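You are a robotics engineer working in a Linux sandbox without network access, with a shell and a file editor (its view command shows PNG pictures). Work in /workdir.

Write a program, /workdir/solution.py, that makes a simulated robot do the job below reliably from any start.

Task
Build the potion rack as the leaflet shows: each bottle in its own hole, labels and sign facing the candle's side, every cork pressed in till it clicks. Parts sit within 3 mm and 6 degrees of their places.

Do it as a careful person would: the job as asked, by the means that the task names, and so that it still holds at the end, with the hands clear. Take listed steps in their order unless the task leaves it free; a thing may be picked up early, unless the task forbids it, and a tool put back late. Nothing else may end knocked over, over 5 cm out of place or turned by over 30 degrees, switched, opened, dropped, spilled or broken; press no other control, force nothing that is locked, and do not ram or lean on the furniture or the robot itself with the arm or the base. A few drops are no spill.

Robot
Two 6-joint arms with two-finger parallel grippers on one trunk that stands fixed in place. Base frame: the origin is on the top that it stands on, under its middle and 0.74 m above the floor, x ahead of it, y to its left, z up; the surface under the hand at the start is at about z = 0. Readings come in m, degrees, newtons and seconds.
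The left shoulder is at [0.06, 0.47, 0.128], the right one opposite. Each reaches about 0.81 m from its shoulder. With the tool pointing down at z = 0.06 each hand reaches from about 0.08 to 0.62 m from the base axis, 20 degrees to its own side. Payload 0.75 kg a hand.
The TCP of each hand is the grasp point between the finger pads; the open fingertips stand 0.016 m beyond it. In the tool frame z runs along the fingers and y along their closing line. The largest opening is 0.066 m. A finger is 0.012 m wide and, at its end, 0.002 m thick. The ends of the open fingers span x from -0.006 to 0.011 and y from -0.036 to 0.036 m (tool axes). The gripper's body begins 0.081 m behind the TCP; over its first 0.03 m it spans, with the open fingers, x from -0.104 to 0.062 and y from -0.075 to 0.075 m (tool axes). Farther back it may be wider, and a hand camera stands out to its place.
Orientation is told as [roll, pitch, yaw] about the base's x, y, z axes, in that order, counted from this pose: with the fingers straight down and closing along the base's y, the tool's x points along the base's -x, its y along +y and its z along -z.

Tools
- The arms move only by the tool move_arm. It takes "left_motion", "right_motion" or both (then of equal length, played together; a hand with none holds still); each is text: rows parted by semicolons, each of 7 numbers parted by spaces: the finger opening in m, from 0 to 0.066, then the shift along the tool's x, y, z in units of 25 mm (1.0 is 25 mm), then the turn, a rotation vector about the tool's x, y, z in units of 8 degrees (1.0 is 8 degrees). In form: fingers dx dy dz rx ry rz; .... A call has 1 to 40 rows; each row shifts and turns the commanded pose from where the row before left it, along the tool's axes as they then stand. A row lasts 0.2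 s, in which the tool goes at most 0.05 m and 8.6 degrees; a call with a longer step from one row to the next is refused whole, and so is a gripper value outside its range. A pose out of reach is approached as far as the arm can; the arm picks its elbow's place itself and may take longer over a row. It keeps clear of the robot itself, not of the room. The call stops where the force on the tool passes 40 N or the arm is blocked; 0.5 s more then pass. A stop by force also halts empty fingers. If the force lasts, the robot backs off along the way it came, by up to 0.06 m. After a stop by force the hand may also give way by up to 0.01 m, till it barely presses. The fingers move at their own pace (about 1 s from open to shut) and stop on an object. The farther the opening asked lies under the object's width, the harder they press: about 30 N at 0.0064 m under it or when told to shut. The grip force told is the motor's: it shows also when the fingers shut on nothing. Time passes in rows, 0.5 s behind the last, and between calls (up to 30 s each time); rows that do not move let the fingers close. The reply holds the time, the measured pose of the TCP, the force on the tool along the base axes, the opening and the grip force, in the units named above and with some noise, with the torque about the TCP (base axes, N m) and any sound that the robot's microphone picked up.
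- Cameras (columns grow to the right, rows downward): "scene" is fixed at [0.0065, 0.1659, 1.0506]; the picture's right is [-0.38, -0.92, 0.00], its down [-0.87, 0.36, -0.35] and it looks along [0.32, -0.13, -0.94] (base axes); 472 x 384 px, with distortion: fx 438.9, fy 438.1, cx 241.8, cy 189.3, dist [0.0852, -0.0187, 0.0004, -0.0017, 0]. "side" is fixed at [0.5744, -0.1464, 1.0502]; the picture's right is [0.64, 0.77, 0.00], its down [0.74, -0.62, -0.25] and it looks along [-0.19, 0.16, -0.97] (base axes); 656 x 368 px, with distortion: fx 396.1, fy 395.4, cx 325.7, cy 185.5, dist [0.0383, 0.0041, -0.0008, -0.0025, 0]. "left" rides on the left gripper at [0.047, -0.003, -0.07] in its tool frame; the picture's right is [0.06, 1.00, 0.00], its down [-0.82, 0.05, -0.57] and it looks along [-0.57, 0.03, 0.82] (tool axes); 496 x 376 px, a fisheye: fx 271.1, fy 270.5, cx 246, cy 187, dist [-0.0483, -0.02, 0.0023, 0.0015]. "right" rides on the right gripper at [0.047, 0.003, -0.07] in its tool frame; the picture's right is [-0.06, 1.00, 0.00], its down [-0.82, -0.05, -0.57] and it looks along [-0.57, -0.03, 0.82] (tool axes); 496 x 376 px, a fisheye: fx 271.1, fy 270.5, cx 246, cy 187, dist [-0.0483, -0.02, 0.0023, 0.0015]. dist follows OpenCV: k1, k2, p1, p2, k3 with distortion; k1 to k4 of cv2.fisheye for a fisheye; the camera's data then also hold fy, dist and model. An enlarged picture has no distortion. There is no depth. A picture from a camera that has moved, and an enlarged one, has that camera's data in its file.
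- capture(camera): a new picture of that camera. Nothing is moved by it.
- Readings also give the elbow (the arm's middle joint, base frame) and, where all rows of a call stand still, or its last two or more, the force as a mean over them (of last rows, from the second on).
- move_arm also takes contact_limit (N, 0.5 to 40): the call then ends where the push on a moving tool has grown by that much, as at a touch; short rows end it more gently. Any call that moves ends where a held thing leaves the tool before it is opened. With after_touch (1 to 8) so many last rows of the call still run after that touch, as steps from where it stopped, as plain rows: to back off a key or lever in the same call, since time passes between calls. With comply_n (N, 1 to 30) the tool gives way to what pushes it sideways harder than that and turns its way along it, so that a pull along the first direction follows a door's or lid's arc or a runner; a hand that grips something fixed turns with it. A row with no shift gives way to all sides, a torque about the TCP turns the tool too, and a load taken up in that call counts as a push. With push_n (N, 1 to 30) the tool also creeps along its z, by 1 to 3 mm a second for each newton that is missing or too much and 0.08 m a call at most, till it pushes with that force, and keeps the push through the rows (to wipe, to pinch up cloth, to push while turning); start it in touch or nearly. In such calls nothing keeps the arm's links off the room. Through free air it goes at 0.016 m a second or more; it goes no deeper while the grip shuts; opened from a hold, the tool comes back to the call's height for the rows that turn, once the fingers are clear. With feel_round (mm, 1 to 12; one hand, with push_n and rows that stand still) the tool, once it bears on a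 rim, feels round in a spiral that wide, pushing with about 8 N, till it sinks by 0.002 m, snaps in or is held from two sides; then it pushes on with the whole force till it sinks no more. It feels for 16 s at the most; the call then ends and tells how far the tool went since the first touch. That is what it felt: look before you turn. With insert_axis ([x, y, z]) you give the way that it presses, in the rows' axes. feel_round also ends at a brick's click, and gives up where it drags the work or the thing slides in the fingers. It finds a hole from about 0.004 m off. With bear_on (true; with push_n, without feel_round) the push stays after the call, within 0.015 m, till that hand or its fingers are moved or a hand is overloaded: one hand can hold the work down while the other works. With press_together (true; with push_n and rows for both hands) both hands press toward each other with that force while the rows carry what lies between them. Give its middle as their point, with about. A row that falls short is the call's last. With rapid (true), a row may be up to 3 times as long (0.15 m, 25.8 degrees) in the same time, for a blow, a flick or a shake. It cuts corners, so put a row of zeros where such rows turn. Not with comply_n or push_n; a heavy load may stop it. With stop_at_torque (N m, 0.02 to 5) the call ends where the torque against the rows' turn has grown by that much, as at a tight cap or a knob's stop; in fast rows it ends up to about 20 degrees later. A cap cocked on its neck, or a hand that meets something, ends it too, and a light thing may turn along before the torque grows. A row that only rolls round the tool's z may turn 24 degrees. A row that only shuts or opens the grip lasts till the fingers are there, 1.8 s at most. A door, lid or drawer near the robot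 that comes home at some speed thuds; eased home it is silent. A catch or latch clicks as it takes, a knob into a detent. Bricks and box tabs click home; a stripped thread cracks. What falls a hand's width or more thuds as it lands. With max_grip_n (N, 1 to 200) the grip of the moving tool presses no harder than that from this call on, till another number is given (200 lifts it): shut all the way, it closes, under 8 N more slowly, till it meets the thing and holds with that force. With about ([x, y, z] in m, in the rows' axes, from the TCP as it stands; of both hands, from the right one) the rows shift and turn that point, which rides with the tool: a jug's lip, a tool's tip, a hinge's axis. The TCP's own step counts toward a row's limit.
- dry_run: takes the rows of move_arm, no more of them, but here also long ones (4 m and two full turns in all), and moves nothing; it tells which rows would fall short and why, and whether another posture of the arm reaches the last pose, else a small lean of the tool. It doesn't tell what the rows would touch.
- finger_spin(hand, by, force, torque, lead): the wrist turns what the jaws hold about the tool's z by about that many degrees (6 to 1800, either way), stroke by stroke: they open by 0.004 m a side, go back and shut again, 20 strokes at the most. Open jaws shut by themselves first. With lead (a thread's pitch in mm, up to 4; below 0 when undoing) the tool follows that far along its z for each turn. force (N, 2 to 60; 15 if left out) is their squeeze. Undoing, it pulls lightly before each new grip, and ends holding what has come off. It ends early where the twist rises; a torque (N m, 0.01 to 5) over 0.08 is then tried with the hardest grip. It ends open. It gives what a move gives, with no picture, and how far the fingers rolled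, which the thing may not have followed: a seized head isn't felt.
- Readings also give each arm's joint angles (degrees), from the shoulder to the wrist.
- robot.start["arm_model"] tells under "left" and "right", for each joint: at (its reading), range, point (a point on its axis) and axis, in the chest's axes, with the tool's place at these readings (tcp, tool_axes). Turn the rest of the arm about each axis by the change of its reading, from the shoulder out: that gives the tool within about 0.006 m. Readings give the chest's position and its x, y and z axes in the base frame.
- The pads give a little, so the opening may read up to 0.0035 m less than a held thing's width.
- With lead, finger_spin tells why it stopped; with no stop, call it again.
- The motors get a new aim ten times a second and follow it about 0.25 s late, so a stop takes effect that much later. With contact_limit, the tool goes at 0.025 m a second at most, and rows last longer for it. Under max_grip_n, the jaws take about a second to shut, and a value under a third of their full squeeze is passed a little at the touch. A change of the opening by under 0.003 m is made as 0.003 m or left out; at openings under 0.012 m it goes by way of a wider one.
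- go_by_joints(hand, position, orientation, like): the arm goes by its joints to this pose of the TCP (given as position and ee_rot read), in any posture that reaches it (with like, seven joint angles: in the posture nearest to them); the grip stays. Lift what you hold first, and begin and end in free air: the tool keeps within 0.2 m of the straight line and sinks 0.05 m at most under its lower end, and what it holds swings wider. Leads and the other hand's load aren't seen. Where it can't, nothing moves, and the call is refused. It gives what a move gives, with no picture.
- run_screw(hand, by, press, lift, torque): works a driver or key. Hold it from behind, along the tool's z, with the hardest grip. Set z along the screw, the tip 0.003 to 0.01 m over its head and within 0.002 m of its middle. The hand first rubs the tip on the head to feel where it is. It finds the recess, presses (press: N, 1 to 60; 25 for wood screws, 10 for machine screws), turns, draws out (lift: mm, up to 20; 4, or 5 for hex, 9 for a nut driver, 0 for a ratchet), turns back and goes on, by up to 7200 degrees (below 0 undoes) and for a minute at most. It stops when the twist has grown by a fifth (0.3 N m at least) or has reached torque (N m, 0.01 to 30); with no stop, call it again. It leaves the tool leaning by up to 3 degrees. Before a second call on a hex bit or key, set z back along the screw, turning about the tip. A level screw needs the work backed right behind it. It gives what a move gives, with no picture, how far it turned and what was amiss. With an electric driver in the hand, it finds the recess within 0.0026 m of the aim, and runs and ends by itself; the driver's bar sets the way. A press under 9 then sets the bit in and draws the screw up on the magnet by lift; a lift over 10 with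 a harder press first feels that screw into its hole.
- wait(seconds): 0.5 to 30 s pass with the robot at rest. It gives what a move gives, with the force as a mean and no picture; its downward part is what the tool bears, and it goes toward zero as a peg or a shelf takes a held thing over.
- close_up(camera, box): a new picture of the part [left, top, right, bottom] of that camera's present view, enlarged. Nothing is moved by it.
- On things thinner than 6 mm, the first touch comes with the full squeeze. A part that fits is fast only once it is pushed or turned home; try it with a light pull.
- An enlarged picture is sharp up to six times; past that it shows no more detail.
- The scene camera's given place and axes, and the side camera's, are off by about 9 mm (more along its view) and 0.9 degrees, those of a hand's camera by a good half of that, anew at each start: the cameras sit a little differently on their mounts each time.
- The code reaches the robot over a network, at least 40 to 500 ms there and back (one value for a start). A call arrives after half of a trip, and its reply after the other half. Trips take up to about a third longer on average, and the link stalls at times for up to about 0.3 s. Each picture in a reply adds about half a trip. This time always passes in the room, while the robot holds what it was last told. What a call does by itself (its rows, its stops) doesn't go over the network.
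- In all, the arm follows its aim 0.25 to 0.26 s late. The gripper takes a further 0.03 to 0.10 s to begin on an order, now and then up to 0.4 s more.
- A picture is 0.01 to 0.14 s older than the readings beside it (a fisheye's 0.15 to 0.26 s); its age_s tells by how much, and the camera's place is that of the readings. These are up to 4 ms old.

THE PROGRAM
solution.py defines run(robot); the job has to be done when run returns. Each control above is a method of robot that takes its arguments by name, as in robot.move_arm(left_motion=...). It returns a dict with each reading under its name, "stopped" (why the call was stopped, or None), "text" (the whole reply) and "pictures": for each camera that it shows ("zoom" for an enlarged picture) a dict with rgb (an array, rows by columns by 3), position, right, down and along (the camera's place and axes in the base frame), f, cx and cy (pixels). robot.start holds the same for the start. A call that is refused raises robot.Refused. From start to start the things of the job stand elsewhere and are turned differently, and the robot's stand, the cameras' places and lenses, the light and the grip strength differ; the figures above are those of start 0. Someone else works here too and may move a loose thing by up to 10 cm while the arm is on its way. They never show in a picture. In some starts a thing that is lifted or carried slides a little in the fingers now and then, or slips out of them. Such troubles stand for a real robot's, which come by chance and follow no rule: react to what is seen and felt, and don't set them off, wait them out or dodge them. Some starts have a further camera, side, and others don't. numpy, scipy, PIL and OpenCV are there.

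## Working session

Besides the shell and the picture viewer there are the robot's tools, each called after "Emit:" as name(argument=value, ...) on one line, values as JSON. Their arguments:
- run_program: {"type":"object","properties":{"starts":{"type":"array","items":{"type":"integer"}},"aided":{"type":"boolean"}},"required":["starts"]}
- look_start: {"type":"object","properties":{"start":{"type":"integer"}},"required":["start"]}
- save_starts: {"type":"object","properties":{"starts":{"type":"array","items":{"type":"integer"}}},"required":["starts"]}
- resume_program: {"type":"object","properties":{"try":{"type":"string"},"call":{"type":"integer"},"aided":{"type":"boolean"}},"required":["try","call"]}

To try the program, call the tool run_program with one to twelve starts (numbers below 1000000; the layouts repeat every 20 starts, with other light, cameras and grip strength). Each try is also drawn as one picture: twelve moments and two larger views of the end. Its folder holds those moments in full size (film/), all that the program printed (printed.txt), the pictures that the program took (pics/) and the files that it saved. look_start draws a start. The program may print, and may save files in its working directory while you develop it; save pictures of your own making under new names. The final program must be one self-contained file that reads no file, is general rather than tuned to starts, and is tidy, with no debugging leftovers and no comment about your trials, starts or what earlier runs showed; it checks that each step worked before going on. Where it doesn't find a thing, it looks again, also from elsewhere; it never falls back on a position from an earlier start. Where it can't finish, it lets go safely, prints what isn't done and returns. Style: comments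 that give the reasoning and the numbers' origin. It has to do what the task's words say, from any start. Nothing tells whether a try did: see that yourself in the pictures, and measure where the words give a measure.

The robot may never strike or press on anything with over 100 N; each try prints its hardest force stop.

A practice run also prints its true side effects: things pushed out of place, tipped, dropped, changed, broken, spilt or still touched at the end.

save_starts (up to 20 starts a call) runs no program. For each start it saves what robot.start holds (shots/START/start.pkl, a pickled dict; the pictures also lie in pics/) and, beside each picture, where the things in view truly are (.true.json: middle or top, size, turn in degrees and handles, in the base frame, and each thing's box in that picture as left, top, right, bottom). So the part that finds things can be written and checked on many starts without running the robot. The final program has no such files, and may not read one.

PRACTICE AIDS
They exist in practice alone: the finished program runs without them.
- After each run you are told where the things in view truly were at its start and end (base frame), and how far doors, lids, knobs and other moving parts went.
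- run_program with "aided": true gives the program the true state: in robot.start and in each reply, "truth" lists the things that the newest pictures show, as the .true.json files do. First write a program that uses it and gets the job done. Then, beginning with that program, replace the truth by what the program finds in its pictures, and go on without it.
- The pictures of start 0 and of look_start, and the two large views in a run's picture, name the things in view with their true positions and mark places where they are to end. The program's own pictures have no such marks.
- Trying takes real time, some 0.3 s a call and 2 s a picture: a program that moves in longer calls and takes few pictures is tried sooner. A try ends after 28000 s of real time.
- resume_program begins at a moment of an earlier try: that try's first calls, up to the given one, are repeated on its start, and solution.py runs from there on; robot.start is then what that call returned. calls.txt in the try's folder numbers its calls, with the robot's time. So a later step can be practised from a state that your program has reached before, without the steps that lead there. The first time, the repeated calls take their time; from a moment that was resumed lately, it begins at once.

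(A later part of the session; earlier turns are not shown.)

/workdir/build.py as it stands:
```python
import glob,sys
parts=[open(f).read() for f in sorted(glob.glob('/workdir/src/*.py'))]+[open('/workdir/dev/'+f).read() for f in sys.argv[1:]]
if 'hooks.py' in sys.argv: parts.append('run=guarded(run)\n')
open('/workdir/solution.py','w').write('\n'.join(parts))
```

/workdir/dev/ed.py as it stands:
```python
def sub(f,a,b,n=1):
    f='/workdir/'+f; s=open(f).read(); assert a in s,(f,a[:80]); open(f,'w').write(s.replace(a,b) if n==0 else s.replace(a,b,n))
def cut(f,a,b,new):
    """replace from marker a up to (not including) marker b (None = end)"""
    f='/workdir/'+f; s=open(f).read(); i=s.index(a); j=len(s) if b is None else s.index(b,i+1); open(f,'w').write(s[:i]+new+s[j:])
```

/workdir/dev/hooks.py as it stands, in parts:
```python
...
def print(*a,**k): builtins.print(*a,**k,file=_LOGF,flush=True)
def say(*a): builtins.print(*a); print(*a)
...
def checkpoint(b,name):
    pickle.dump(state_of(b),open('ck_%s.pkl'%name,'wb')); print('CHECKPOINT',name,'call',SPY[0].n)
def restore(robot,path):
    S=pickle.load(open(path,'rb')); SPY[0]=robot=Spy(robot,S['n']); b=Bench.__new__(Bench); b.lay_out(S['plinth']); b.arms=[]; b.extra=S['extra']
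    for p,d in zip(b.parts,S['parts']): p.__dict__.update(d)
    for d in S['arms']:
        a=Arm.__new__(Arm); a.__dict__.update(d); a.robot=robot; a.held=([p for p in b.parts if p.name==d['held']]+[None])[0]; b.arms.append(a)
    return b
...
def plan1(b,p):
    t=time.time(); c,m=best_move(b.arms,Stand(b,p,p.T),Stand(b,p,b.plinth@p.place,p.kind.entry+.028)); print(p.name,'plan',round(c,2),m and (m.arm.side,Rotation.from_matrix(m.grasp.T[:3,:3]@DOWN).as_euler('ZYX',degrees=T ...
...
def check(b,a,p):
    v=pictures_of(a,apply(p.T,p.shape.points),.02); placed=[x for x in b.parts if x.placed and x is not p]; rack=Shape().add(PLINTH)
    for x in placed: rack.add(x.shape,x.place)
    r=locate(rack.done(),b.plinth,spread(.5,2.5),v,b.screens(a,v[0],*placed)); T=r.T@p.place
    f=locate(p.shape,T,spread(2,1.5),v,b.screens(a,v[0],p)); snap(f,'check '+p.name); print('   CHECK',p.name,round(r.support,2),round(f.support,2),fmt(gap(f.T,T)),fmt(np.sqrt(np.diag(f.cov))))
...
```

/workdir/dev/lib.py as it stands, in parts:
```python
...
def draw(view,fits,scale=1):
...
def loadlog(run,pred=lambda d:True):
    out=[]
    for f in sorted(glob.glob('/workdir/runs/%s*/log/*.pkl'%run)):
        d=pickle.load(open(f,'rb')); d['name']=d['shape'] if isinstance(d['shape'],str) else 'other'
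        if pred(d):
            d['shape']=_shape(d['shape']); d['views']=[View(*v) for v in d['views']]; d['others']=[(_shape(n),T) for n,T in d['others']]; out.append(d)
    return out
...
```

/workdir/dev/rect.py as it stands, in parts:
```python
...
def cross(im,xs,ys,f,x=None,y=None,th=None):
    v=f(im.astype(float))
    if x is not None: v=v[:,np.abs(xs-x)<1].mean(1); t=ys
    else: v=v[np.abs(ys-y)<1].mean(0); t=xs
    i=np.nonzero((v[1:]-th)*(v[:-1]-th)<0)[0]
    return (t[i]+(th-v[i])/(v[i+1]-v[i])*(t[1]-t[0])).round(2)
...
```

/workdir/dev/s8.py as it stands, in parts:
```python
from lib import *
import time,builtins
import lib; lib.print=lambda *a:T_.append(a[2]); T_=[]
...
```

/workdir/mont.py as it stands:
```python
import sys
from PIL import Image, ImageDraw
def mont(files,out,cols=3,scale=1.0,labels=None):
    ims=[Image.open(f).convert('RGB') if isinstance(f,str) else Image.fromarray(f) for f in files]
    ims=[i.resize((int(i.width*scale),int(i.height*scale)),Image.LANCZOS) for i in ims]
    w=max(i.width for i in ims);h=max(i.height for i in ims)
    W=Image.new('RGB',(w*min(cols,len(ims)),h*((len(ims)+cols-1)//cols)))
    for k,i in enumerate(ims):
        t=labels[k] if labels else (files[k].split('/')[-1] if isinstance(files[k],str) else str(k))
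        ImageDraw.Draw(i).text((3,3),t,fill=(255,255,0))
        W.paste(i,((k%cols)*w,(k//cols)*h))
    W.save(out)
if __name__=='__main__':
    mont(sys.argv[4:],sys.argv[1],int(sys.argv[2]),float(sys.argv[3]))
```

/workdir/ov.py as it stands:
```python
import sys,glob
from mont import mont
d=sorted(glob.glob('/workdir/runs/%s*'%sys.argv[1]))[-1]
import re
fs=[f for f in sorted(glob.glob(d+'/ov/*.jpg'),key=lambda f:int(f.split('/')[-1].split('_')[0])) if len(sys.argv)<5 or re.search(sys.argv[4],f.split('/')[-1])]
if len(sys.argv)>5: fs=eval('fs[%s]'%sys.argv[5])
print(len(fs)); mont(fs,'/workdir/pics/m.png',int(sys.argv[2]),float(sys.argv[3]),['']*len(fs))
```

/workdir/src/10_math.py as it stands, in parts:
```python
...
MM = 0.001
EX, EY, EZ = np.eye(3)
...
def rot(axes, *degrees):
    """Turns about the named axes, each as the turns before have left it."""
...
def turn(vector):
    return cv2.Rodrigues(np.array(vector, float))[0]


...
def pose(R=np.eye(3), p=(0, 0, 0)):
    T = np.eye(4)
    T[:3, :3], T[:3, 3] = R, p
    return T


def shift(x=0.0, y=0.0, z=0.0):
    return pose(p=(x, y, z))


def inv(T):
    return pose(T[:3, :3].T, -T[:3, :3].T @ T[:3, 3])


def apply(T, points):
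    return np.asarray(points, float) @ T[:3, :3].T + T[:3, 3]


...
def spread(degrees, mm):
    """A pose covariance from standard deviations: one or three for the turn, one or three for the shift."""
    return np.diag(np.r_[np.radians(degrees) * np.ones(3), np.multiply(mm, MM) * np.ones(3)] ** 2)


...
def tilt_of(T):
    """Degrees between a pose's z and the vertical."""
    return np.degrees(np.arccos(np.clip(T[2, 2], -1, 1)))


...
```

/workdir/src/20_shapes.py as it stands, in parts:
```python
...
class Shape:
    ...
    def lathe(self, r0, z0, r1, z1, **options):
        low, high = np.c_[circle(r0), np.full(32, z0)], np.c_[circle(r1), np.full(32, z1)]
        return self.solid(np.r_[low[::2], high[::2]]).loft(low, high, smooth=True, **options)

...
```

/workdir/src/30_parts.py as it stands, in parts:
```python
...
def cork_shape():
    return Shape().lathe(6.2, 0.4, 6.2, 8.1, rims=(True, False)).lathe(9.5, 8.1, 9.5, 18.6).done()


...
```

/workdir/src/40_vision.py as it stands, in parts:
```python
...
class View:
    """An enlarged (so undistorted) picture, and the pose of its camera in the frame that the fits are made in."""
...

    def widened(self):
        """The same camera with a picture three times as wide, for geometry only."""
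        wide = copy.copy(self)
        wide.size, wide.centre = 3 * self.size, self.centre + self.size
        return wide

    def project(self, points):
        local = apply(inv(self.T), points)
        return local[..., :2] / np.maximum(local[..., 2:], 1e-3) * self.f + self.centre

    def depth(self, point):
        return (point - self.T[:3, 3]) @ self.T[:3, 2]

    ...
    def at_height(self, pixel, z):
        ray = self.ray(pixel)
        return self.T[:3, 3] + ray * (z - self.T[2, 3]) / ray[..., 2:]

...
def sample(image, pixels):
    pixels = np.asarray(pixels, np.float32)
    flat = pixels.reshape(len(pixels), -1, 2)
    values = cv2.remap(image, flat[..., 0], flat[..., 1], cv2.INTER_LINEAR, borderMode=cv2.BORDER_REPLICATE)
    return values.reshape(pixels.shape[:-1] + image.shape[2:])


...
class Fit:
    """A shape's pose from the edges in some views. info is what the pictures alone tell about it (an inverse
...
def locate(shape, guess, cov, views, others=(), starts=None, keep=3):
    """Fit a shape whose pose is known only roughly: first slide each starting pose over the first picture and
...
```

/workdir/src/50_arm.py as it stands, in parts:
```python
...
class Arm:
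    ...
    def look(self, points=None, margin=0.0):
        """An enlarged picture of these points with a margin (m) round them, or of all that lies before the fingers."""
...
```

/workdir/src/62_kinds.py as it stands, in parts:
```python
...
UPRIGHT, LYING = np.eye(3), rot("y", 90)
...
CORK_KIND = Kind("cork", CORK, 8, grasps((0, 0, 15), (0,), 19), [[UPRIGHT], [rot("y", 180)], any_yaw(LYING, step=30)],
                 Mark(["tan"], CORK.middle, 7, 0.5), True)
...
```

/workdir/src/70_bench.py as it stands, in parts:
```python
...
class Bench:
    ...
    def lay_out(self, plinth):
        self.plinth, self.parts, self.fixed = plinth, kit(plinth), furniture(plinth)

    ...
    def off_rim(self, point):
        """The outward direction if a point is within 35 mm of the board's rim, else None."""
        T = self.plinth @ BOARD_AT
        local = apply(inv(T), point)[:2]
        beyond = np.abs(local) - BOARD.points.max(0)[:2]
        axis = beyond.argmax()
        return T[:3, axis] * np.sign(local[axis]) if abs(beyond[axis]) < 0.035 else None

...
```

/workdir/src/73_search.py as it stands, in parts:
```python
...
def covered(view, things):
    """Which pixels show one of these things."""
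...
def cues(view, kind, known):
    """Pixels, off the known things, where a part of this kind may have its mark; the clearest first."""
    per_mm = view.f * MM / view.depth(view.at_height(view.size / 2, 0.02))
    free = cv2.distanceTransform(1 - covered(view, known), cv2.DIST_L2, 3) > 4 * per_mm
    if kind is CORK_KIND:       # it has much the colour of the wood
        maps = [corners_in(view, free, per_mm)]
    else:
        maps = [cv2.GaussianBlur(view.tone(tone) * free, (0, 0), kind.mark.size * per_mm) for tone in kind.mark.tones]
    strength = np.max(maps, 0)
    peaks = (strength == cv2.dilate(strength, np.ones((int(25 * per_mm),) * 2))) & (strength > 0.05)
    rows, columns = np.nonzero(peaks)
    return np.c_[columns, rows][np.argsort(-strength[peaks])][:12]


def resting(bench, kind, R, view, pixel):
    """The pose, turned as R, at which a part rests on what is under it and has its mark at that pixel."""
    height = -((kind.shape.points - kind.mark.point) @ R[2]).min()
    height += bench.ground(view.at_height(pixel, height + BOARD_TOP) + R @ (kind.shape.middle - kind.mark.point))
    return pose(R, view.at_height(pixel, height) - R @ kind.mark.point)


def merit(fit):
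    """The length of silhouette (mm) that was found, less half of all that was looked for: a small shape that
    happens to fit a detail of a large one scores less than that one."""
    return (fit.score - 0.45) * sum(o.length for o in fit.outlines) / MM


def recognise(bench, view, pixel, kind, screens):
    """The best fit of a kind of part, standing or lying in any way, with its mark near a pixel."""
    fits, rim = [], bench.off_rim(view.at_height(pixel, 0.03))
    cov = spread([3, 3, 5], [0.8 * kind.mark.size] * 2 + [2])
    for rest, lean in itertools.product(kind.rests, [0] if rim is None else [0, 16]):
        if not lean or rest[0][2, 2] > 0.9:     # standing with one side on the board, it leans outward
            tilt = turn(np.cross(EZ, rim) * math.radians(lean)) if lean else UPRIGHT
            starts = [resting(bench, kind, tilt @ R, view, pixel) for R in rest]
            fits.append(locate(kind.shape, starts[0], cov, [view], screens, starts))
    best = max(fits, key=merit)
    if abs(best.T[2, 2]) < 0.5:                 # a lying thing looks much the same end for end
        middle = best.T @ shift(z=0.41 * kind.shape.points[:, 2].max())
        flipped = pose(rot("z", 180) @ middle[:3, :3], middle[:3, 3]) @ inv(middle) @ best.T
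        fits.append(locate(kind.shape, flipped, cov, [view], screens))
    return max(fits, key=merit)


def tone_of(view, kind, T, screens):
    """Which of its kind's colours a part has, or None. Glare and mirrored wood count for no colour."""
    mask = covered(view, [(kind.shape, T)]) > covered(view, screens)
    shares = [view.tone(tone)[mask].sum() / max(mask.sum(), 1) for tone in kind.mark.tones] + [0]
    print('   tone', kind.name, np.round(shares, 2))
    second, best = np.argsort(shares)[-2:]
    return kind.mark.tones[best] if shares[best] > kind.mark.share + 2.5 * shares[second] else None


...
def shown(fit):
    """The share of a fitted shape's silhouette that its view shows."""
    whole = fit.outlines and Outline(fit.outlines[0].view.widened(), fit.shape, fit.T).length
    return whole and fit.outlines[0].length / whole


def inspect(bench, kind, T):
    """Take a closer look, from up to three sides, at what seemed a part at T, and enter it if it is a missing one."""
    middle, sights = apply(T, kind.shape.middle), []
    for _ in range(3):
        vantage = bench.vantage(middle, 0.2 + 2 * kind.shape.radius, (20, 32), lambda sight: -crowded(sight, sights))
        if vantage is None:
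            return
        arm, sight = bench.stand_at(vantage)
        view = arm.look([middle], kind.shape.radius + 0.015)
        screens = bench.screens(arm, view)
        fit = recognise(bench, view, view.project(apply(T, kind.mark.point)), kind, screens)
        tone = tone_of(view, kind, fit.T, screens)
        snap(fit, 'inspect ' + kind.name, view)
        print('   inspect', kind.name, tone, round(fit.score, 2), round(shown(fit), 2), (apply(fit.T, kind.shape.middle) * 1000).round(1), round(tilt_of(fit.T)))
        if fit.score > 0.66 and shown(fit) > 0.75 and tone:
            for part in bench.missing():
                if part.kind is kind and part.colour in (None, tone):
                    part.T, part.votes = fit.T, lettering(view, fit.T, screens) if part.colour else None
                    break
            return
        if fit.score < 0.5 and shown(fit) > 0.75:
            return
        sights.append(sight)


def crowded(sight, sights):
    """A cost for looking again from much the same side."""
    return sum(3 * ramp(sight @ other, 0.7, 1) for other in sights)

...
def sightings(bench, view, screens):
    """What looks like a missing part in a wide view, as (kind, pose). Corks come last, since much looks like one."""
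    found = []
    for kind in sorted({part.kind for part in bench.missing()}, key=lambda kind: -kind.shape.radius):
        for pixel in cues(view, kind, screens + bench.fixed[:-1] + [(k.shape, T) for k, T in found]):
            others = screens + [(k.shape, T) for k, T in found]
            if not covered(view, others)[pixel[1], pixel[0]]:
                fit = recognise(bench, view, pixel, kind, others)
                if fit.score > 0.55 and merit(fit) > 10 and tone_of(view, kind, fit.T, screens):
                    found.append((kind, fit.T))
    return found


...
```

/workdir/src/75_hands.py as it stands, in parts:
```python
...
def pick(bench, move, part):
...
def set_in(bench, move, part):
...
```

Emit:
run_program(starts=[0,19,4,16])

```text
start 0: the program ran to its end; ended at 334 s after 125 calls; force stops 0; side effects: none; picture: runs/039_start0/film.png
truly, at the start (base frame, m): rack end middle [0.46, 0.275, 0.069], turned -90.0 degrees; rack end middle [0.46, -0.305, 0.069], turned -90.0 degrees; holed shelf middle [0.237, -0.015, 0.018], turned -90.0 degrees; potion bottle middle [0.574, 0.299, 0.033], turned -45.0 degrees; potion bottle middle [0.211, -0.394, 0.033], turned -139.0 degrees; potion bottle middle [0.264, 0.26, 0.041], turned 153.0 degrees; potion bottle middle [0.486, -0.163, 0.041], turned -86.0 degrees; potions sign middle [0.47, -0.015, 0.027], turned -90.0 degrees; resin candle middle [0.563, -0.291, 0.03], turned 22.0 degrees; cork stopper middle [0.171, -0.088, 0.01], turned 13.0 degrees; cork stopper middle [0.219, -0.275, 0.018], turned 14.0 degrees; cork stopper middle [0.374, 0.2, 0.018], turned 121.0 degrees; cork stopper middle [0.305, -0.228, 0.018], turned 58.0 degrees; potion rack plinth middle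 [0.335, -0.015, 0.015], turned -90.0 degrees; potion project board middle [0.355, -0.015, 0.008], turned -90.0 degrees; potion leaflet middle [0.616, -0.015, 0.133], turned -90.0 degrees
truly, at the end (base frame, m): rack end middle [0.46, 0.275, 0.069], turned -90.0 degrees; rack end middle [0.46, -0.305, 0.069], turned -90.0 degrees; holed shelf middle [0.237, -0.015, 0.018], turned -90.0 degrees; potion bottle middle [0.574, 0.299, 0.033], turned -45.0 degrees; potion bottle middle [0.211, -0.394, 0.033], turned -139.0 degrees; potion bottle middle [0.264, 0.26, 0.041], turned 153.0 degrees; potion bottle middle [0.486, -0.163, 0.041], turned -86.0 degrees; potions sign middle [0.47, -0.015, 0.027], turned -90.0 degrees; resin candle middle [0.563, -0.291, 0.03], turned 22.0 degrees; cork stopper middle [0.171, -0.088, 0.01], turned 13.0 degrees; cork stopper middle [0.219, -0.275, 0.018], turned 14.0 degrees; cork stopper middle [0.374, 0.2, 0.018], turned 121.0 degrees; cork stopper middle [0.305, -0.228, 0.018], turned 58.0 degrees; purple t-shirt middle [0.333, 0.479, 0.032], its own corners (two of the hem, then the upper outer ends) [[0.254, 0.475, 0.001], [0.326, 0.483, 0.001], [0.382, 0.381, 0.001], [0.278, 0.556, 0.001]], the middle of its top edge [0.417, 0.457, 0.005], 20% lying open; cotton napkin middle [0.354, -0.488, 0.023], its own corners [[0.36, -0.498, 0.001], [0.314, -0.585, 0.001], [0.379, -0.514, 0.001], [0.401, -0.366, 0.001]], 21% lying open; potion rack plinth middle [0.335, -0.015, 0.015], turned -90.0 degrees
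t 73 69 7 calls 125
gr 0.5 t1/0 y0; pu 1.2 t0/0 y0; re 1.6 t0/0 y0; bl 0.4 t0/0 y0; co 3.6 t1/0; co 1.7 t2/0; co 2.5 t1/0; co 3.9 t2/0; ca 0.9 t0/0

start 19: the program ran to its end; ended at 373 s after 138 calls; force stops 0; side effects: none; picture: runs/039_start19/film.png
truly, at the start (base frame, m): rack end middle [0.41, 0.225, 0.069], turned -90.0 degrees; rack end middle [0.41, -0.355, 0.069], turned -90.0 degrees; holed shelf middle [0.187, -0.065, 0.018], turned -90.0 degrees; potion bottle middle [0.391, 0.31, 0.015], turned 128.0 degrees; potion bottle middle [0.293, -0.233, 0.041], turned -109.0 degrees; potion bottle middle [0.351, 0.245, 0.041], turned 12.0 degrees; potion bottle middle [0.264, -0.364, 0.041], turned -38.0 degrees; potions sign middle [0.42, -0.065, 0.027], turned -90.0 degrees; resin candle middle [0.361, -0.439, 0.01], turned -1.0 degrees; cork stopper middle [0.392, 0.174, 0.018], turned -105.0 degrees; cork stopper middle [0.372, -0.313, 0.018], turned 75.0 degrees; cork stopper middle [0.163, 0.121, 0.018], turned -112.0 degrees; cork stopper middle [0.245, -0.228, 0.018], turned 85.0 degrees; potion rack plinth middle [0.285, -0.065, 0.015], turned -90.0 degrees; potion project board middle [0.305, -0.065, 0.008], turned -90.0 degrees; potion leaflet middle [0.566, -0.065, 0.133], turned -90.0 degrees
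truly, at the end (base frame, m): rack end middle [0.41, 0.225, 0.069], turned -90.0 degrees; rack end middle [0.41, -0.355, 0.069], turned -90.0 degrees; holed shelf middle [0.187, -0.065, 0.018], turned -90.0 degrees; potion bottle middle [0.391, 0.31, 0.015], turned 128.0 degrees; potion bottle middle [0.293, -0.233, 0.041], turned -109.0 degrees; potion bottle middle [0.351, 0.245, 0.041], turned 12.0 degrees; potion bottle middle [0.264, -0.364, 0.041], turned -38.0 degrees; potions sign middle [0.42, -0.065, 0.027], turned -90.0 degrees; resin candle middle [0.361, -0.439, 0.01], turned -1.0 degrees; cork stopper middle [0.392, 0.174, 0.018], turned -105.0 degrees; cork stopper middle [0.372, -0.313, 0.018], turned 75.0 degrees; cork stopper middle [0.163, 0.121, 0.018], turned -112.0 degrees; cork stopper middle [0.245, -0.228, 0.018], turned 85.0 degrees; purple t-shirt middle [0.283, 0.43, 0.032], its own corners (two of the hem, then the upper outer ends) [[0.204, 0.425, 0.001], [0.276, 0.433, 0.001], [0.332, 0.331, 0.001], [0.228, 0.506, 0.001]], the middle of its top edge [0.367, 0.407, 0.005], 20% lying open; cotton napkin middle [0.304, -0.538, 0.022], its own corners [[0.31, -0.548, 0.001], [0.265, -0.635, 0.001], [0.329, -0.564, 0.001], [0.352, -0.416, 0.001]], 21% lying open; potion rack plinth middle [0.285, -0.065, 0.015], turned -90.0 degrees
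t 71 90 3 calls 138
gr 12.0 t90/90 y-21; pu 0.6 t0/0 y0; re 1.9 t0/0 y0; bl 0.5 t0/0 y0; co 2.0 t1/0; co 3.3 t1/0; co 2.7 t1/0; co 3.0 t1/0; ca 1.0 t88/87

start 4: the program ran to its end; ended at 626 s after 230 calls; force stops 0; side effects: none; picture: runs/039_start4/film.png
truly, at the start (base frame, m): rack end middle [0.46, 0.225, 0.069], turned -90.0 degrees; rack end middle [0.46, -0.355, 0.069], turned -90.0 degrees; holed shelf middle [0.237, -0.065, 0.018], turned -90.0 degrees; potion bottle middle [0.236, 0.254, 0.041], turned -106.0 degrees; potion bottle middle [0.295, -0.388, 0.041], turned -84.0 degrees; potion bottle middle [0.314, 0.29, 0.036], turned 29.0 degrees; potion bottle middle [0.231, -0.435, 0.015], turned -136.0 degrees; potions sign middle [0.47, -0.065, 0.027], turned -90.0 degrees; resin candle middle [0.339, -0.305, 0.038], turned 24.0 degrees; cork stopper middle [0.419, 0.298, 0.01], turned 130.0 degrees; cork stopper middle [0.398, -0.366, 0.018], turned 96.0 degrees; cork stopper middle [0.572, 0.226, 0.01], turned 41.0 degrees; cork stopper middle [0.334, -0.223, 0.018], turned -139.0 degrees; potion rack plinth middle [0.335, -0.065, 0.015], turned -90.0 degrees; potion project board middle [0.355, -0.065, 0.008], turned -90.0 degrees; potion leaflet middle [0.616, -0.065, 0.133], turned -90.0 degrees
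truly, at the end (base frame, m): rack end middle [0.46, 0.225, 0.069], turned -90.0 degrees; rack end middle [0.46, -0.355, 0.069], turned -90.0 degrees; holed shelf middle [0.237, -0.065, 0.018], turned -90.0 degrees; potion bottle middle [0.236, 0.254, 0.041], turned -106.0 degrees; potion bottle middle [0.295, -0.388, 0.041], turned -84.0 degrees; potion bottle middle [0.314, 0.29, 0.036], turned 29.0 degrees; potion bottle middle [0.231, -0.435, 0.015], turned -136.0 degrees; potions sign middle [0.47, -0.065, 0.027], turned -90.0 degrees; resin candle middle [0.339, -0.305, 0.038], turned 24.0 degrees; cork stopper middle [0.419, 0.298, 0.01], turned 130.0 degrees; cork stopper middle [0.398, -0.366, 0.018], turned 96.0 degrees; cork stopper middle [0.572, 0.226, 0.01], turned 41.0 degrees; cork stopper middle [0.334, -0.223, 0.018], turned -139.0 degrees; purple t-shirt middle [0.333, 0.429, 0.032], its own corners (two of the hem, then the upper outer ends) [[0.254, 0.425, 0.001], [0.326, 0.433, 0.001], [0.382, 0.331, 0.001], [0.278, 0.506, 0.001]], the middle of its top edge [0.417, 0.407, 0.005], 20% lying open; cotton napkin middle [0.354, -0.538, 0.023], its own corners [[0.36, -0.548, 0.001], [0.314, -0.634, 0.001], [0.379, -0.564, 0.001], [0.401, -0.416, 0.001]], 21% lying open; potion rack plinth middle [0.335, -0.065, 0.015], turned -90.0 degrees
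CRASH Failure('no free way for the right hand') [('stand_at', 1127), ('travel', 1141), ('go', 1144), ('route', 983)]

start 16: the program ran to its end; ended at 403 s after 134 calls; force stops 0; side effects: none; picture: runs/039_start16/film.png
truly, at the start (base frame, m): rack end middle [0.46, 0.275, 0.069], turned -90.0 degrees; rack end middle [0.46, -0.305, 0.069], turned -90.0 degrees; holed shelf middle [0.237, -0.015, 0.018], turned -90.0 degrees; potion bottle middle [0.283, 0.253, 0.041], turned 16.0 degrees; potion bottle middle [0.418, -0.256, 0.041], turned -20.0 degrees; potion bottle middle [0.541, 0.271, 0.033], turned 88.0 degrees; potion bottle middle [0.246, -0.391, 0.033], turned -10.0 degrees; potions sign middle [0.47, -0.015, 0.027], turned -90.0 degrees; resin candle middle [0.285, -0.205, 0.038], turned 3.0 degrees; cork stopper middle [0.351, 0.354, 0.01], turned -100.0 degrees; cork stopper middle [0.197, -0.332, 0.018], turned -117.0 degrees; cork stopper middle [0.452, 0.241, 0.018], turned 100.0 degrees; cork stopper middle [0.497, -0.382, 0.01], turned 94.0 degrees; potion rack plinth middle [0.335, -0.015, 0.015], turned -90.0 degrees; potion project board middle [0.355, -0.015, 0.008], turned -90.0 degrees; potion leaflet middle [0.616, -0.015, 0.133], turned -90.0 degrees
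truly, at the end (base frame, m): rack end middle [0.46, 0.275, 0.069], turned -90.0 degrees; rack end middle [0.46, -0.305, 0.069], turned -90.0 degrees; holed shelf middle [0.237, -0.015, 0.018], turned -90.0 degrees; potion bottle middle [0.283, 0.253, 0.041], turned 16.0 degrees; potion bottle middle [0.418, -0.256, 0.041], turned -20.0 degrees; potion bottle middle [0.541, 0.271, 0.033], turned 88.0 degrees; potion bottle middle [0.246, -0.391, 0.033], turned -10.0 degrees; potions sign middle [0.47, -0.015, 0.027], turned -90.0 degrees; resin candle middle [0.285, -0.205, 0.038], turned 3.0 degrees; cork stopper middle [0.351, 0.354, 0.01], turned -100.0 degrees; cork stopper middle [0.197, -0.332, 0.018], turned -117.0 degrees; cork stopper middle [0.452, 0.241, 0.018], turned 100.0 degrees; cork stopper middle [0.497, -0.382, 0.01], turned 94.0 degrees; cotton napkin middle [0.354, -0.488, 0.023], its own corners [[0.36, -0.498, 0.001], [0.314, -0.585, 0.001], [0.379, -0.514, 0.001], [0.401, -0.366, 0.001]], 21% lying open; purple t-shirt middle [0.333, 0.479, 0.032], its own corners (two of the hem, then the upper outer ends) [[0.254, 0.475, 0.001], [0.326, 0.483, 0.001], [0.382, 0.381, 0.001], [0.278, 0.556, 0.001]], the middle of its top edge [0.417, 0.457, 0.005], 20% lying open
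t 76 82 13 calls 134
gr 0.6 t0/0 y0; pu 0.5 t0/0 y0; re 0.9 t1/0 y0; bl 0.8 t0/0 y0; co 2.7 t1/0; co 1.3 t0/0; co 1.0 t179/180; co 1.8 t1/0; ca 1.4 t0/0
```

```bash
cd /workdir && grep -v "cal \|tone \|strokes\|skip" runs/039_start4/log.txt | cut -c1-110 | head -60; grep -v "cal \|tone \|strokes\|skip" runs/039_start19/log.txt | cut -c1-110; python3 ov.py 039_start4 5 .5 inspect 0:15; cp pics/m.png pics/m1.png;  python3 ov.py 039_start19 5 .5 'inspect_bo|pre'; python3 mont.py pics/m.png 1 1 pics/m1.png pics/m.png
```

```text
tile right [336. -67.  26.] 52 623
   inspect cork tan 0.85 1.0 [576.3 221.6  10.2] 0
   inspect cork tan 0.79 1.01 [ 335.1 -224.7   14.6] 1
tile right [186. -36.  26.] 43 556
   inspect bottle green 0.41 1.0 [227.1 249.7  18.4] 92
tile left [338. 143.  26.] 40 508
   inspect bottle red 0.36 1.0 [348.  294.7  17.8] 85
   inspect bottle green 0.73 1.0 [239.5 252.6  40. ] 1
tile right [ 425. -247.   26.] 37 468
   inspect bottle purple 0.75 1.0 [ 293.4 -389.    40.1] 0
   inspect candle flame 0.85 1.01 [ 339.1 -306.4   36.5] 0
   inspect cork tan 0.36 0.89 [ 284.8 -172.5   17.4] 87
tile right [ 215. -246.   26.] 38 431
   inspect bottle blue 0.9 1.0 [ 229.3 -435.3   13.7] 91
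   inspect cork tan 0.79 1.0 [ 397.5 -368.1   14.7] 1
tile right [  66. -125.   26.] 32 384
tile right [ 394. -397.   26.] 35 352
tile left [429. 293.  26.] 56 314
   inspect bottle red 0.46 1.0 [312.7 288.4  36.8] 15
   inspect cork tan 0.86 1.01 [422.7 294.9   9.8] 1
tile left [128. 265.  26.] 48 258
tile left [307.  54.  26.] 6 210
tile right [ 574. -428.   26.] 39 193
tile right [  65. -305.   26.] 19 152
tile right [ 213. -486.   26.] 11 121
tile right [ 305. -186.   26.] 1 107
tile left [458. 203.  26.] 17 104
   inspect bottle purple 0.44 1.0 [397.5 347.2  10.4] 95
tile left [219. 384.  26.] 14 77
   inspect bottle red 0.44 1.01 [321.1 285.3  28.8] 17
tile left [67. 55. 26.] 5 63
tile left [188. 174.  26.] 4 58
tile right [ 423. -517.   26.] 11 54
tile right [ 454. -337.   26.] 2 43
tile left [639. 381.  26.] 9 41
tile left [ 39. 325.  26.] 7 32
tile right [ 274. -336.   26.] 2 25
tile right [ 365. -187.   26.] 2 23
tile left [367.  53.  26.] 1 21
tile left [459. 413.  26.] 6 20
tile right [ 243. -546.   26.] 3 11
tile right [ 154. -425.   26.] 1 3
tile right [336. -67.  26.] 64 623
   inspect bottle red 0.42 1.0 [313.7 286.   33.9] 19
   inspect bottle purple 0.44 1.01 [396.9 347.9  12.1] 94
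tile right [ 425. -187.   26.] 34 549
tile right [186. -66.  26.] 64 511
   inspect bottle red 0.5 0.98 [337.5 291.5  12.7] 87
   inspect bottle red 0.36 1.01 [319.4 296.7  43.1] 16
tile right [ 245. -306.   26.] 34 447
tile right [ 454. -337.   26.] 40 410
tile right [  95. -215.   26.] 60 370
tile left [307.  84.  26.] 17 310
   inspect bottle red 0.47 1.0 [321.3 280.4  15.9] 88
tile left [518. 262.  26.] 44 293
tile left [219. 294.  26.] 43 246
   inspect bottle red 0.55 1.0 [319.9 283.2  27.3] 17
   inspect bottle red 0.6 1.09 [318.9 289.7  33.6] 21
   inspect bottle red 0.53 1.01 [315.7 289.   33.8] 18
tile right [ 394. -427.   26.] 45 200
tile right [286. -63.  26.] 46 617
   inspect bottle purple 0.38 1.21 [ 296.1 -231.3   38.7] 0
   inspect bottle red 0.8 1.0 [351.2 246.5  40.7] 0
   inspect cork tan 0.76 1.0 [392.9 175.1  16.3] 1
   inspect cork tan 0.78 0.99 [ 247.2 -226.1   14.9] 1
tile left [226.  87.  26.] 30 566
   inspect cork tan 0.78 1.01 [163.3 122.3  15.4] 1
tile right [ 346. -243.   26.] 50 531
   inspect bottle purple 0.7 0.99 [ 294.1 -231.1   40.4] 0
   inspect bottle blue 0.72 1.0 [ 265.4 -362.5   41. ] 0
   inspect cork tan 0.74 1.01 [ 374.6 -310.9   15.3] 1
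tile right [136. -93.  26.] 36 481
tile right [ 166. -243.   26.] 33 445
tile left [376. 147.  26.] 33 412
   inspect bottle green 0.79 0.7 [391.2 311.1  13.5] 91
   inspect bottle None 0.38 0.44 [462.4 296.6  16.8] 87
   inspect bottle green 0.32 0.87 [432.6 282.3  15.4] 91
tile right [ 256. -183.   26.] 4 375
tile right [ 376. -423.   26.] 58 371
   inspect candle None 0.53 1.0 [ 360.6 -422.4   10.8] 88
   inspect candle flame 0.81 1.0 [ 362.4 -437.3   10.9] 88
tile left [166. 267.  26.] 52 313
   inspect bottle None 0.39 0.72 [296.9 293.9  14. ] 90
   inspect bottle purple 0.29 1.01 [275.3 302.3  10. ] 92
tile right [  16. -243.   26.] 28 258
tile left [466. 267.  26.] 37 230
   inspect bottle green 0.69 1.02 [398.  301.8  15.2] 90
   pre green bottle 0.81 0.75 145 [-0.06 -0.73 -0.27 -0.32 -0.14 -0.  ]
   pre red bottle 0.87 0.79 207 [-0.1   0.09 -0.1  -1.1  -0.37  0.69]
CHECKPOINT found call 138
t 71 90 3 calls 138
gr 12.0 t90/90 y-21; pu 0.6 t0/0 y0; re 1.9 t0/0 y0; bl 0.5 t0/0 y0; co 2.0 t1/0; co 3.3 t1/0; co 2.7 t1/0; co
15
12
```

View /workdir/pics/m.png

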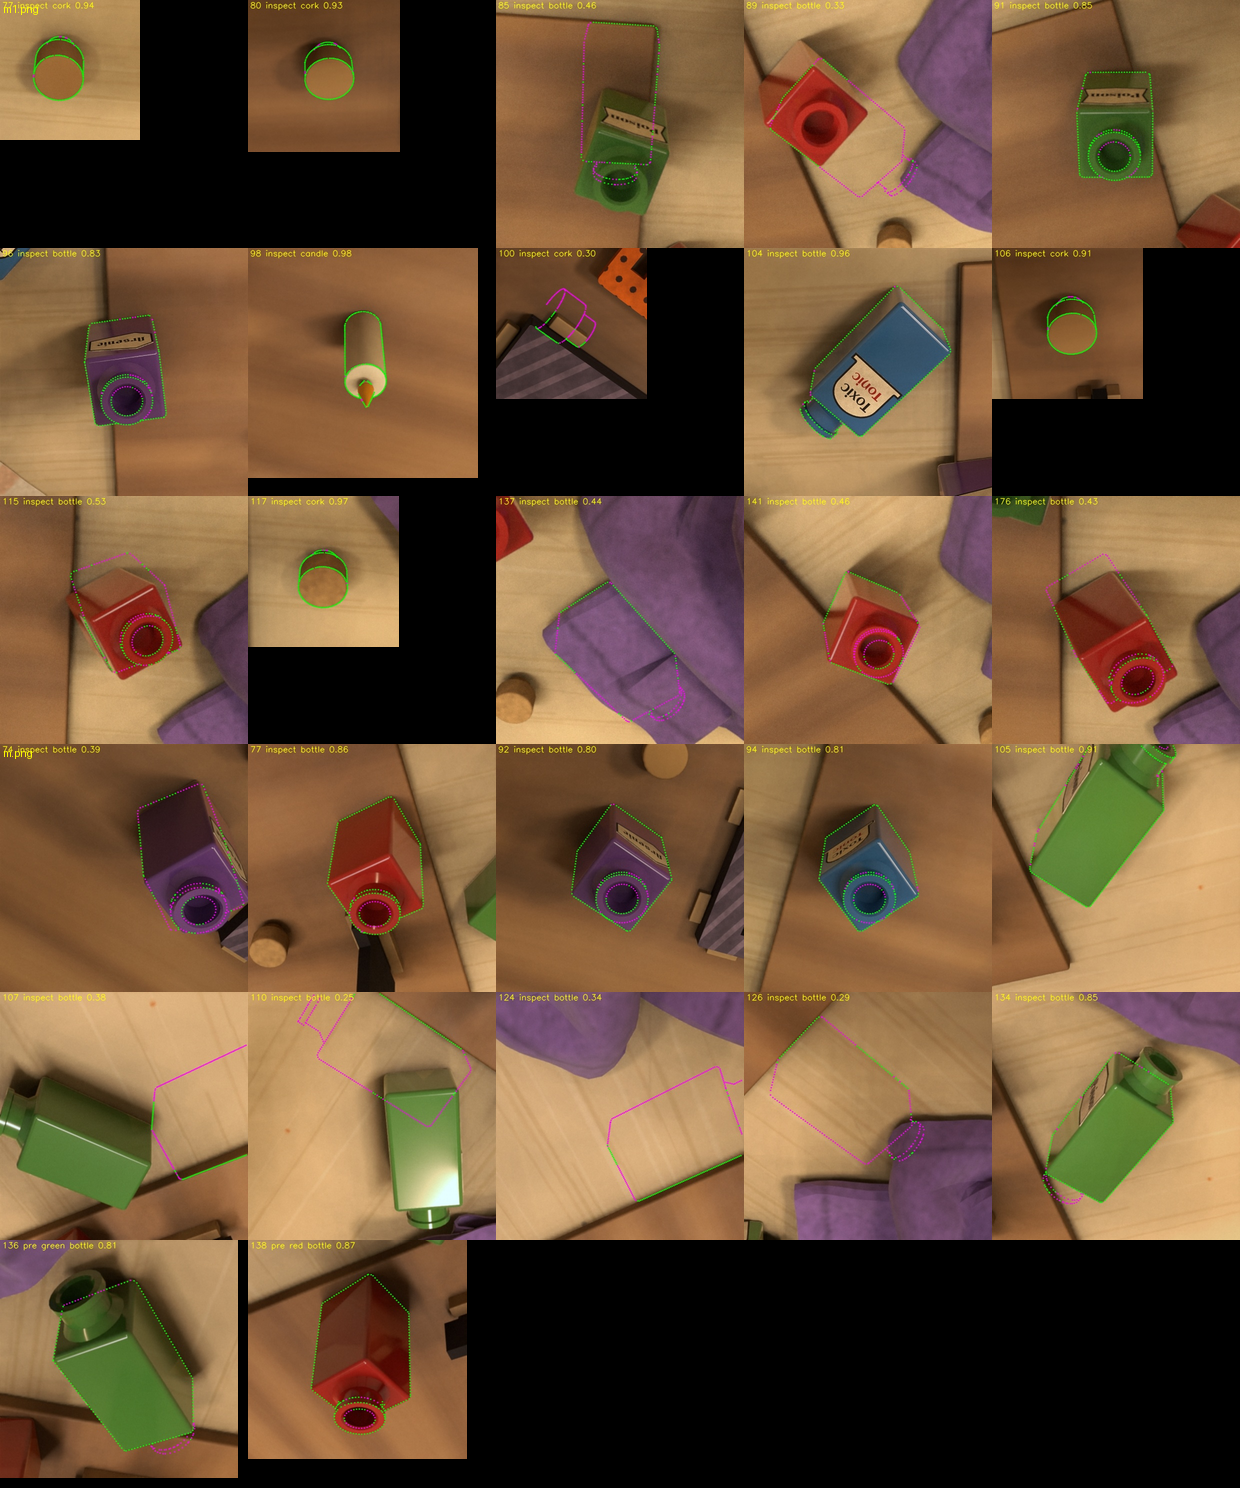

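```bash
cd /workdir/dev && python3 - <<'E'
from ed import *
cut('src/73_search.py','def merit','def tone_of','''def merit(fit, kind):
    """The length of silhouette (mm) that was found, less about half of all that was looked for, so that a small
    outline doesn't win by fitting a detail of a large one; and less for the part's colour left just outside it."""
    if not fit.outlines:
        return -math.inf
    view, stray = fit.outlines[0].view, 0
    if kind is not CORK_KIND:
        per_mm = view.f * MM / view.depth(fit.T[:3, 3])
        outside = cv2.distanceTransform(1 - covered(view, [(kind.shape, fit.T)]), cv2.DIST_L2, 3) / per_mm
        tone = max((view.tone(tone) for tone in kind.mark.tones), key=lambda tone: tone[outside == 0].sum())
        stray = min(tone[(outside > 1.5) & (outside < 12)].sum() / per_mm ** 2 / 3, 40)
    return (fit.score - 0.45) * fit.outlines[0].length / MM - stray


def recognise(bench, view, pixel, kind, screens):
    """The best fit of a kind of part, standing or lying in any way, with its mark near a pixel. It is sought in a
    reduced picture, where edges are caught from farther off."""
    point, fits = view.at_height(pixel, 0.03), []
    rim, scale = bench.off_rim(point), 55 * view.depth(point) / (view.f * kind.shape.radius)
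    small = View(view.picture, view.T, view.white, view.scale * min(scale, 1))
    sideways = [0.8 * kind.mark.size] * 2
    cov = spread([1.5, 1.5, 5], sideways + [1]) if rim is None else spread([4, 4, 5], sideways + [2.5])
    for rest, lean in itertools.product(kind.rests, [0] if rim is None else [0, 14, 22]):
        if not lean or rest[0][2, 2] > 0.9:     # standing with one side on the board, it leans outward
            tilt = turn(np.cross(EZ, rim) * math.radians(lean)) if lean else UPRIGHT
            starts = [resting(bench, kind, tilt @ R, view, pixel) for R in rest]
            fits.append(locate(kind.shape, starts[0], cov, [small], screens, starts, 5))
            if abs(rest[0][2, 2]) < 0.1:        # a lying thing looks much the same end for end
                middle = fits[-1].T @ shift(z=0.41 * kind.shape.points[:, 2].max())
                flipped = pose(rot("z", 180) @ middle[:3, :3], middle[:3, 3]) @ inv(middle) @ fits[-1].T
                fits.append(Fit(kind.shape, flipped, cov, [small], screens))
    fits = [Fit(kind.shape, resting(bench, kind, fit.T[:3, :3], view, view.project(apply(fit.T, kind.mark.point))),
                cov, [view], screens, fit.T, 3) for fit in fits]
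    return max(fits, key=lambda fit: merit(fit, kind))


''')
sub('src/73_search.py','merit(fit) > 10','merit(fit, kind) > 10')
sub('src/73_search.py','''        sights.append(sight)


def crowded''','''        sights.append(sight)
        if fit.score > 0.6:
            T, middle = fit.T, apply(fit.T, kind.shape.middle)


def crowded''')
sub('src/73_search.py','if fit.score < 0.5 and shown(fit) > 0.75:','if fit.score < 0.5 and not tone:')
E
cat > s9.py <<'E'
from lib import *
import time,lib
lib.print=lambda *a:None
def cases(run,kind):
    out={}
    for d in loadlog(run,lambda d:d['by']=='recognise' and d['name']==kind and d['views'][0][0]['f']>900):
        out.setdefault(d['n'],d)
    return list(out.values())
ims=[]
for run in sys.argv[2:]:
    S=pickle.load(open('/workdir/runs/%s/ck_cal.pkl'%run,'rb')); b=Bench.__new__(Bench); b.lay_out(S['plinth']); b.arms=[]; K=globals()[sys.argv[1]+'_KIND']
    for d in cases(run,sys.argv[1]):
        v=View(d['views'][0].picture,d['views'][0].T,d['views'][0].white,d['views'][0].scale); px=v.project(apply(d['guess'],K.mark.point)); t=time.time()
        f=recognise(b,v,px,K,d['others']); builtins=__import__('builtins')
        s='%d %.2f t%d m%d %s'%(d['n'],f.score,tilt_of(f.T),merit(f,K),tone_of(v,K,f.T,d['others'])); builtins.print(s,(apply(f.T,K.shape.middle)*1000).round(1),round(time.time()-t,1))
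        im=draw(v,[f]); cv2.putText(im,s,(4,30),0,.8,(255,255,0),2); ims.append(im)
mont(ims,'/workdir/pics/m.png',7,.4,['']*len(ims))
E
python3 s9.py BOTTLE 039_start4 039_start19
```

```text
85 0.69 t0 m58 green [239.7 252.4  40.5] 0.5
89 0.40 t3 m-52 red [314.5 296.6  34. ] 0.3
91 0.73 t0 m66 green [239.5 252.6  39.9] 0.4
96 0.74 t0 m68 purple [ 293.5 -389.    39.8] 0.5
104 0.90 t90 m98 blue [ 229.2 -435.3   13.8] 0.2
115 0.73 t18 m70 red [317.8 288.   35. ] 0.4
137 0.31 t88 m-69 purple [380.8 335.2  15.8] 0.3
141 0.71 t18 m62 red [317.4 287.9  35.1] 0.5
176 0.71 t18 m60 red [317.3 288.1  35.7] 0.5
178 0.37 t90 m-57 purple [397.  350.1  15.3] 0.3
186 0.72 t18 m64 red [317.4 287.8  35.2] 0.5
188 0.37 t84 m-20 red [315.8 276.8  19.8] 0.5
200 0.72 t18 m63 red [317.2 288.2  35.4] 0.5
206 0.75 t18 m73 red [317.2 288.2  35.6] 0.5
208 0.57 t21 m32 red [319.9 290.2  30.6] 0.5
211 0.78 t18 m82 red [317.4 289.   35.7] 0.5
227 0.37 t89 m-58 purple [397.4 349.6  15.3] 0.3
74 0.72 t0 m61 purple [ 294.5 -231.    40.6] 0.3
77 0.79 t0 m82 red [351.2 246.5  40.8] 0.5
92 0.69 t0 m60 purple [ 294.1 -231.1   40.5] 0.3
94 0.72 t0 m66 blue [ 265.4 -362.5   41. ] 0.5
105 0.81 t90 m67 green [390.9 311.3  14.1] 0.3
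107 0.64 t92 m-7 green [381.7 319.7  13.5] 0.3
110 0.79 t87 m72 green [391.8 311.1  16.4] 0.3
124 0.22 t0 m-58 None [284.4 302.8  33. ] 0.3
126 0.30 t91 m-74 purple [273.6 301.4  14.1] 0.3
134 0.71 t89 m65 green [390.4 311.5  15.3] 0.3
```

View /workdir/pics/m.png

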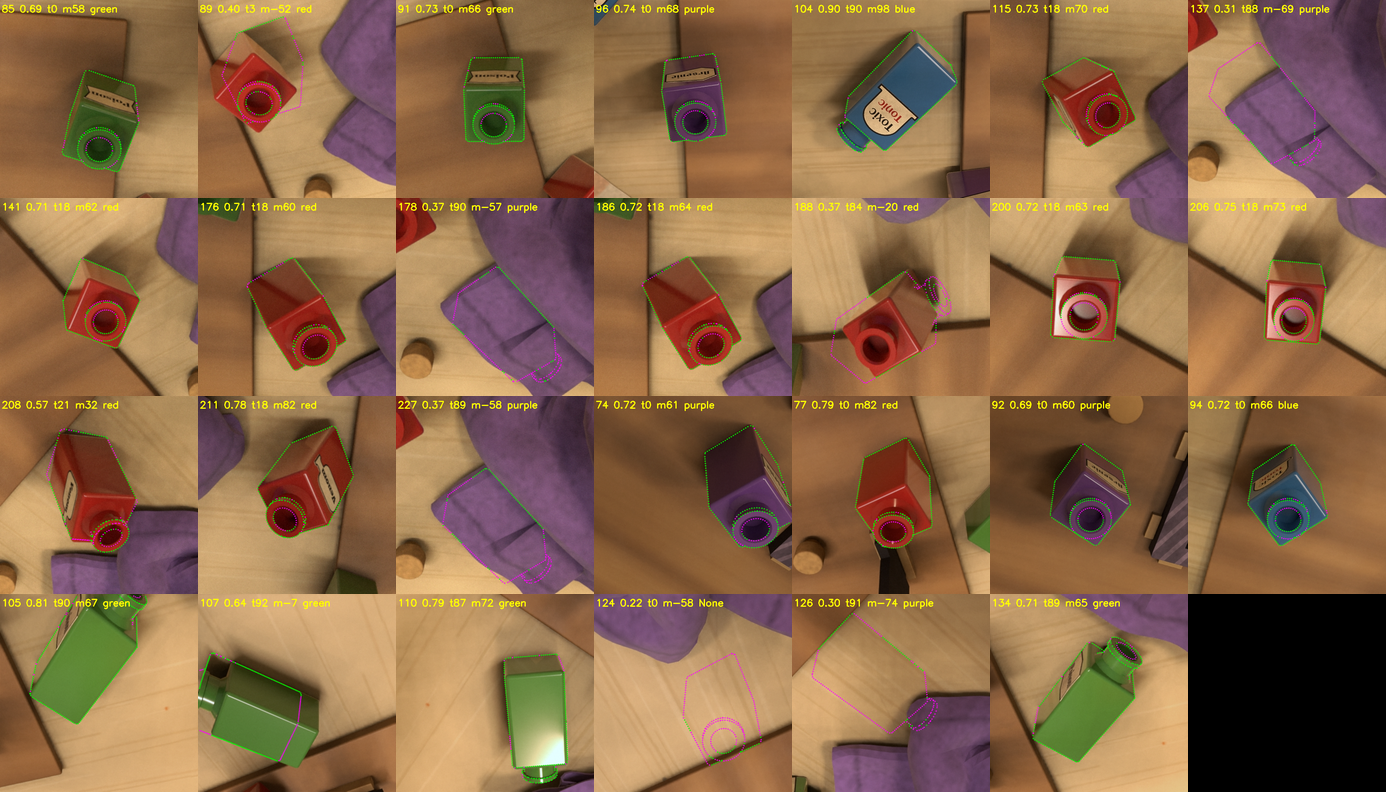

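```bash
cd /workdir/dev && python3 - <<'E'
from ed import *
sub('src/73_search.py','per_mm ** 2 / 3, 40)','per_mm ** 2 / 3, 30)')
cut('src/73_search.py','        view = arm.look([middle], kind.shape.radius + 0.015)','        tone = tone_of','''        view = arm.look([middle], kind.shape.radius + 0.02)
        screens, pixel = bench.screens(arm, view), view.project(apply(T, kind.mark.point))
        seeds = [pixel] + sorted(cues(view, kind, screens), key=lambda cue: np.linalg.norm(cue - pixel))[:1]
        fit = max((recognise(bench, view, seed, kind, screens) for seed in seeds), key=lambda fit: merit(fit, kind))
''')
sub('src/73_search.py','if fit.score > 0.66 and shown(fit) > 0.75 and tone:','if fit.score > 0.63 and merit(fit, kind) > 12 and shown(fit) > 0.75 and tone:')
sub('src/73_search.py','''    per_mm = view.f * MM / view.depth(view.at_height(view.size / 2, 0.02))
''','''    wide = view.f * MM / view.depth(view.at_height(view.size / 2, 0.02))
    view, per_mm = view.reduced(min(1, 2 / wide)), min(wide, 2)
''')
sub('src/73_search.py','return np.c_[columns, rows][np.argsort(-strength[peaks])][:12]','return np.c_[columns, rows][np.argsort(-strength[peaks])][:12] * wide / per_mm')
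sub('src/73_search.py','if not covered(view, others)[pixel[1], pixel[0]]:','if not sample(covered(view, others), [pixel])[0]:')
sub('src/73_search.py','small = View(view.picture, view.T, view.white, view.scale * min(scale, 1))','small = view.reduced(min(scale, 1))')
sub('src/40_vision.py','''    def widened(self''','''    def reduced(self, scale):
        return self if scale == 1 else View(self.picture, self.T, self.white, self.scale * scale)

    def widened(self''')
sub('src/30_parts.py','.lathe(9.5, 8.1, 9.5, 18.6)','.lathe(9.45, 8.1, 9.45, 18.6)')
E
cat > e11.py <<'E'
def run(robot):
    b=restore(robot,'/workdir/runs/039_start0/ck_found.pkl'); t0=time.time()
    for p in b.parts[:7]:
        m=plan1(b,p); pick(b,m,p); set_in(b,m,p); check(b,m.arm,p); checkpoint(b,p.name.replace(' ','_'))
    say(time.time()-t0)
E
cd .. && python3 build.py hooks.py e11.py
```

```text
(no output)
```

Emit:
resume_program(try="039_start0", call=125)

```text
start 0: the program ran to its end; ended at 684 s after 253 calls; force stops 0; side effects: none; picture: runs/040_start0/film.png
truly, at the start (base frame, m): rack end middle [0.46, 0.275, 0.069], turned -90.0 degrees; rack end middle [0.46, -0.305, 0.069], turned -90.0 degrees; holed shelf middle [0.237, -0.015, 0.018], turned -90.0 degrees; potion bottle middle [0.574, 0.299, 0.033], turned -45.0 degrees; potion bottle middle [0.211, -0.394, 0.033], turned -139.0 degrees; potion bottle middle [0.264, 0.26, 0.041], turned 153.0 degrees; potion bottle middle [0.486, -0.163, 0.041], turned -86.0 degrees; potions sign middle [0.47, -0.015, 0.027], turned -90.0 degrees; resin candle middle [0.563, -0.291, 0.03], turned 22.0 degrees; cork stopper middle [0.171, -0.088, 0.01], turned 13.0 degrees; cork stopper middle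 [0.219, -0.275, 0.018], turned 14.0 degrees; cork stopper middle [0.374, 0.2, 0.018], turned 121.0 degrees; cork stopper middle [0.305, -0.228, 0.018], turned 58.0 degrees; potion rack plinth middle [0.335, -0.015, 0.015], turned -90.0 degrees; potion project board middle [0.355, -0.015, 0.008], turned -90.0 degrees; potion leaflet middle [0.616, -0.015, 0.133], turned -90.0 degrees
truly, at the end (base frame, m): rack end middle [0.346, 0.082, 0.074], turned -90.0 degrees; rack end middle [0.347, -0.112, 0.074], turned -90.0 degrees; holed shelf middle [0.346, -0.015, 0.041], turned -90.0 degrees; potion bottle middle [0.345, 0.054, 0.054], turned -90.0 degrees; potion bottle middle [0.346, 0.008, 0.054], turned -90.0 degrees; potion bottle middle [0.345, -0.038, 0.054], turned -90.0 degrees; potion bottle middle [0.47, -0.238, 0.023], turned 164.0 degrees; potions sign middle [0.47, -0.015, 0.027], turned -90.0 degrees; resin candle middle [0.563, -0.291, 0.03], turned 22.0 degrees; cork stopper middle [0.171, -0.088, 0.01], turned 13.0 degrees; cork stopper middle [0.219, -0.275, 0.018], turned 14.0 degrees; cork stopper middle [0.374, 0.2, 0.018], turned 121.0 degrees; cork stopper middle [0.305, -0.228, 0.018], turned 58.0 degrees; purple t-shirt middle [0.333, 0.479, 0.032], its own corners (two of the hem, then the upper outer ends) [[0.254, 0.475, 0.001], [0.326, 0.483, 0.001], [0.382, 0.381, 0.001], [0.278, 0.556, 0.001]], the middle of its top edge [0.417, 0.457, 0.005], 20% lying open; potion leaflet middle [0.616, -0.015, 0.133], turned -90.0 degrees; potion project board middle [0.355, -0.015, 0.008], turned -90.0 degrees
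CRASH Failure('stopped in row 8 (right hand): the held thing left the tool; the commanded pose is now the measured one') [('run', 1778), ('set_in', 1660), ('travel', 1144), ('go', 1149)]
```

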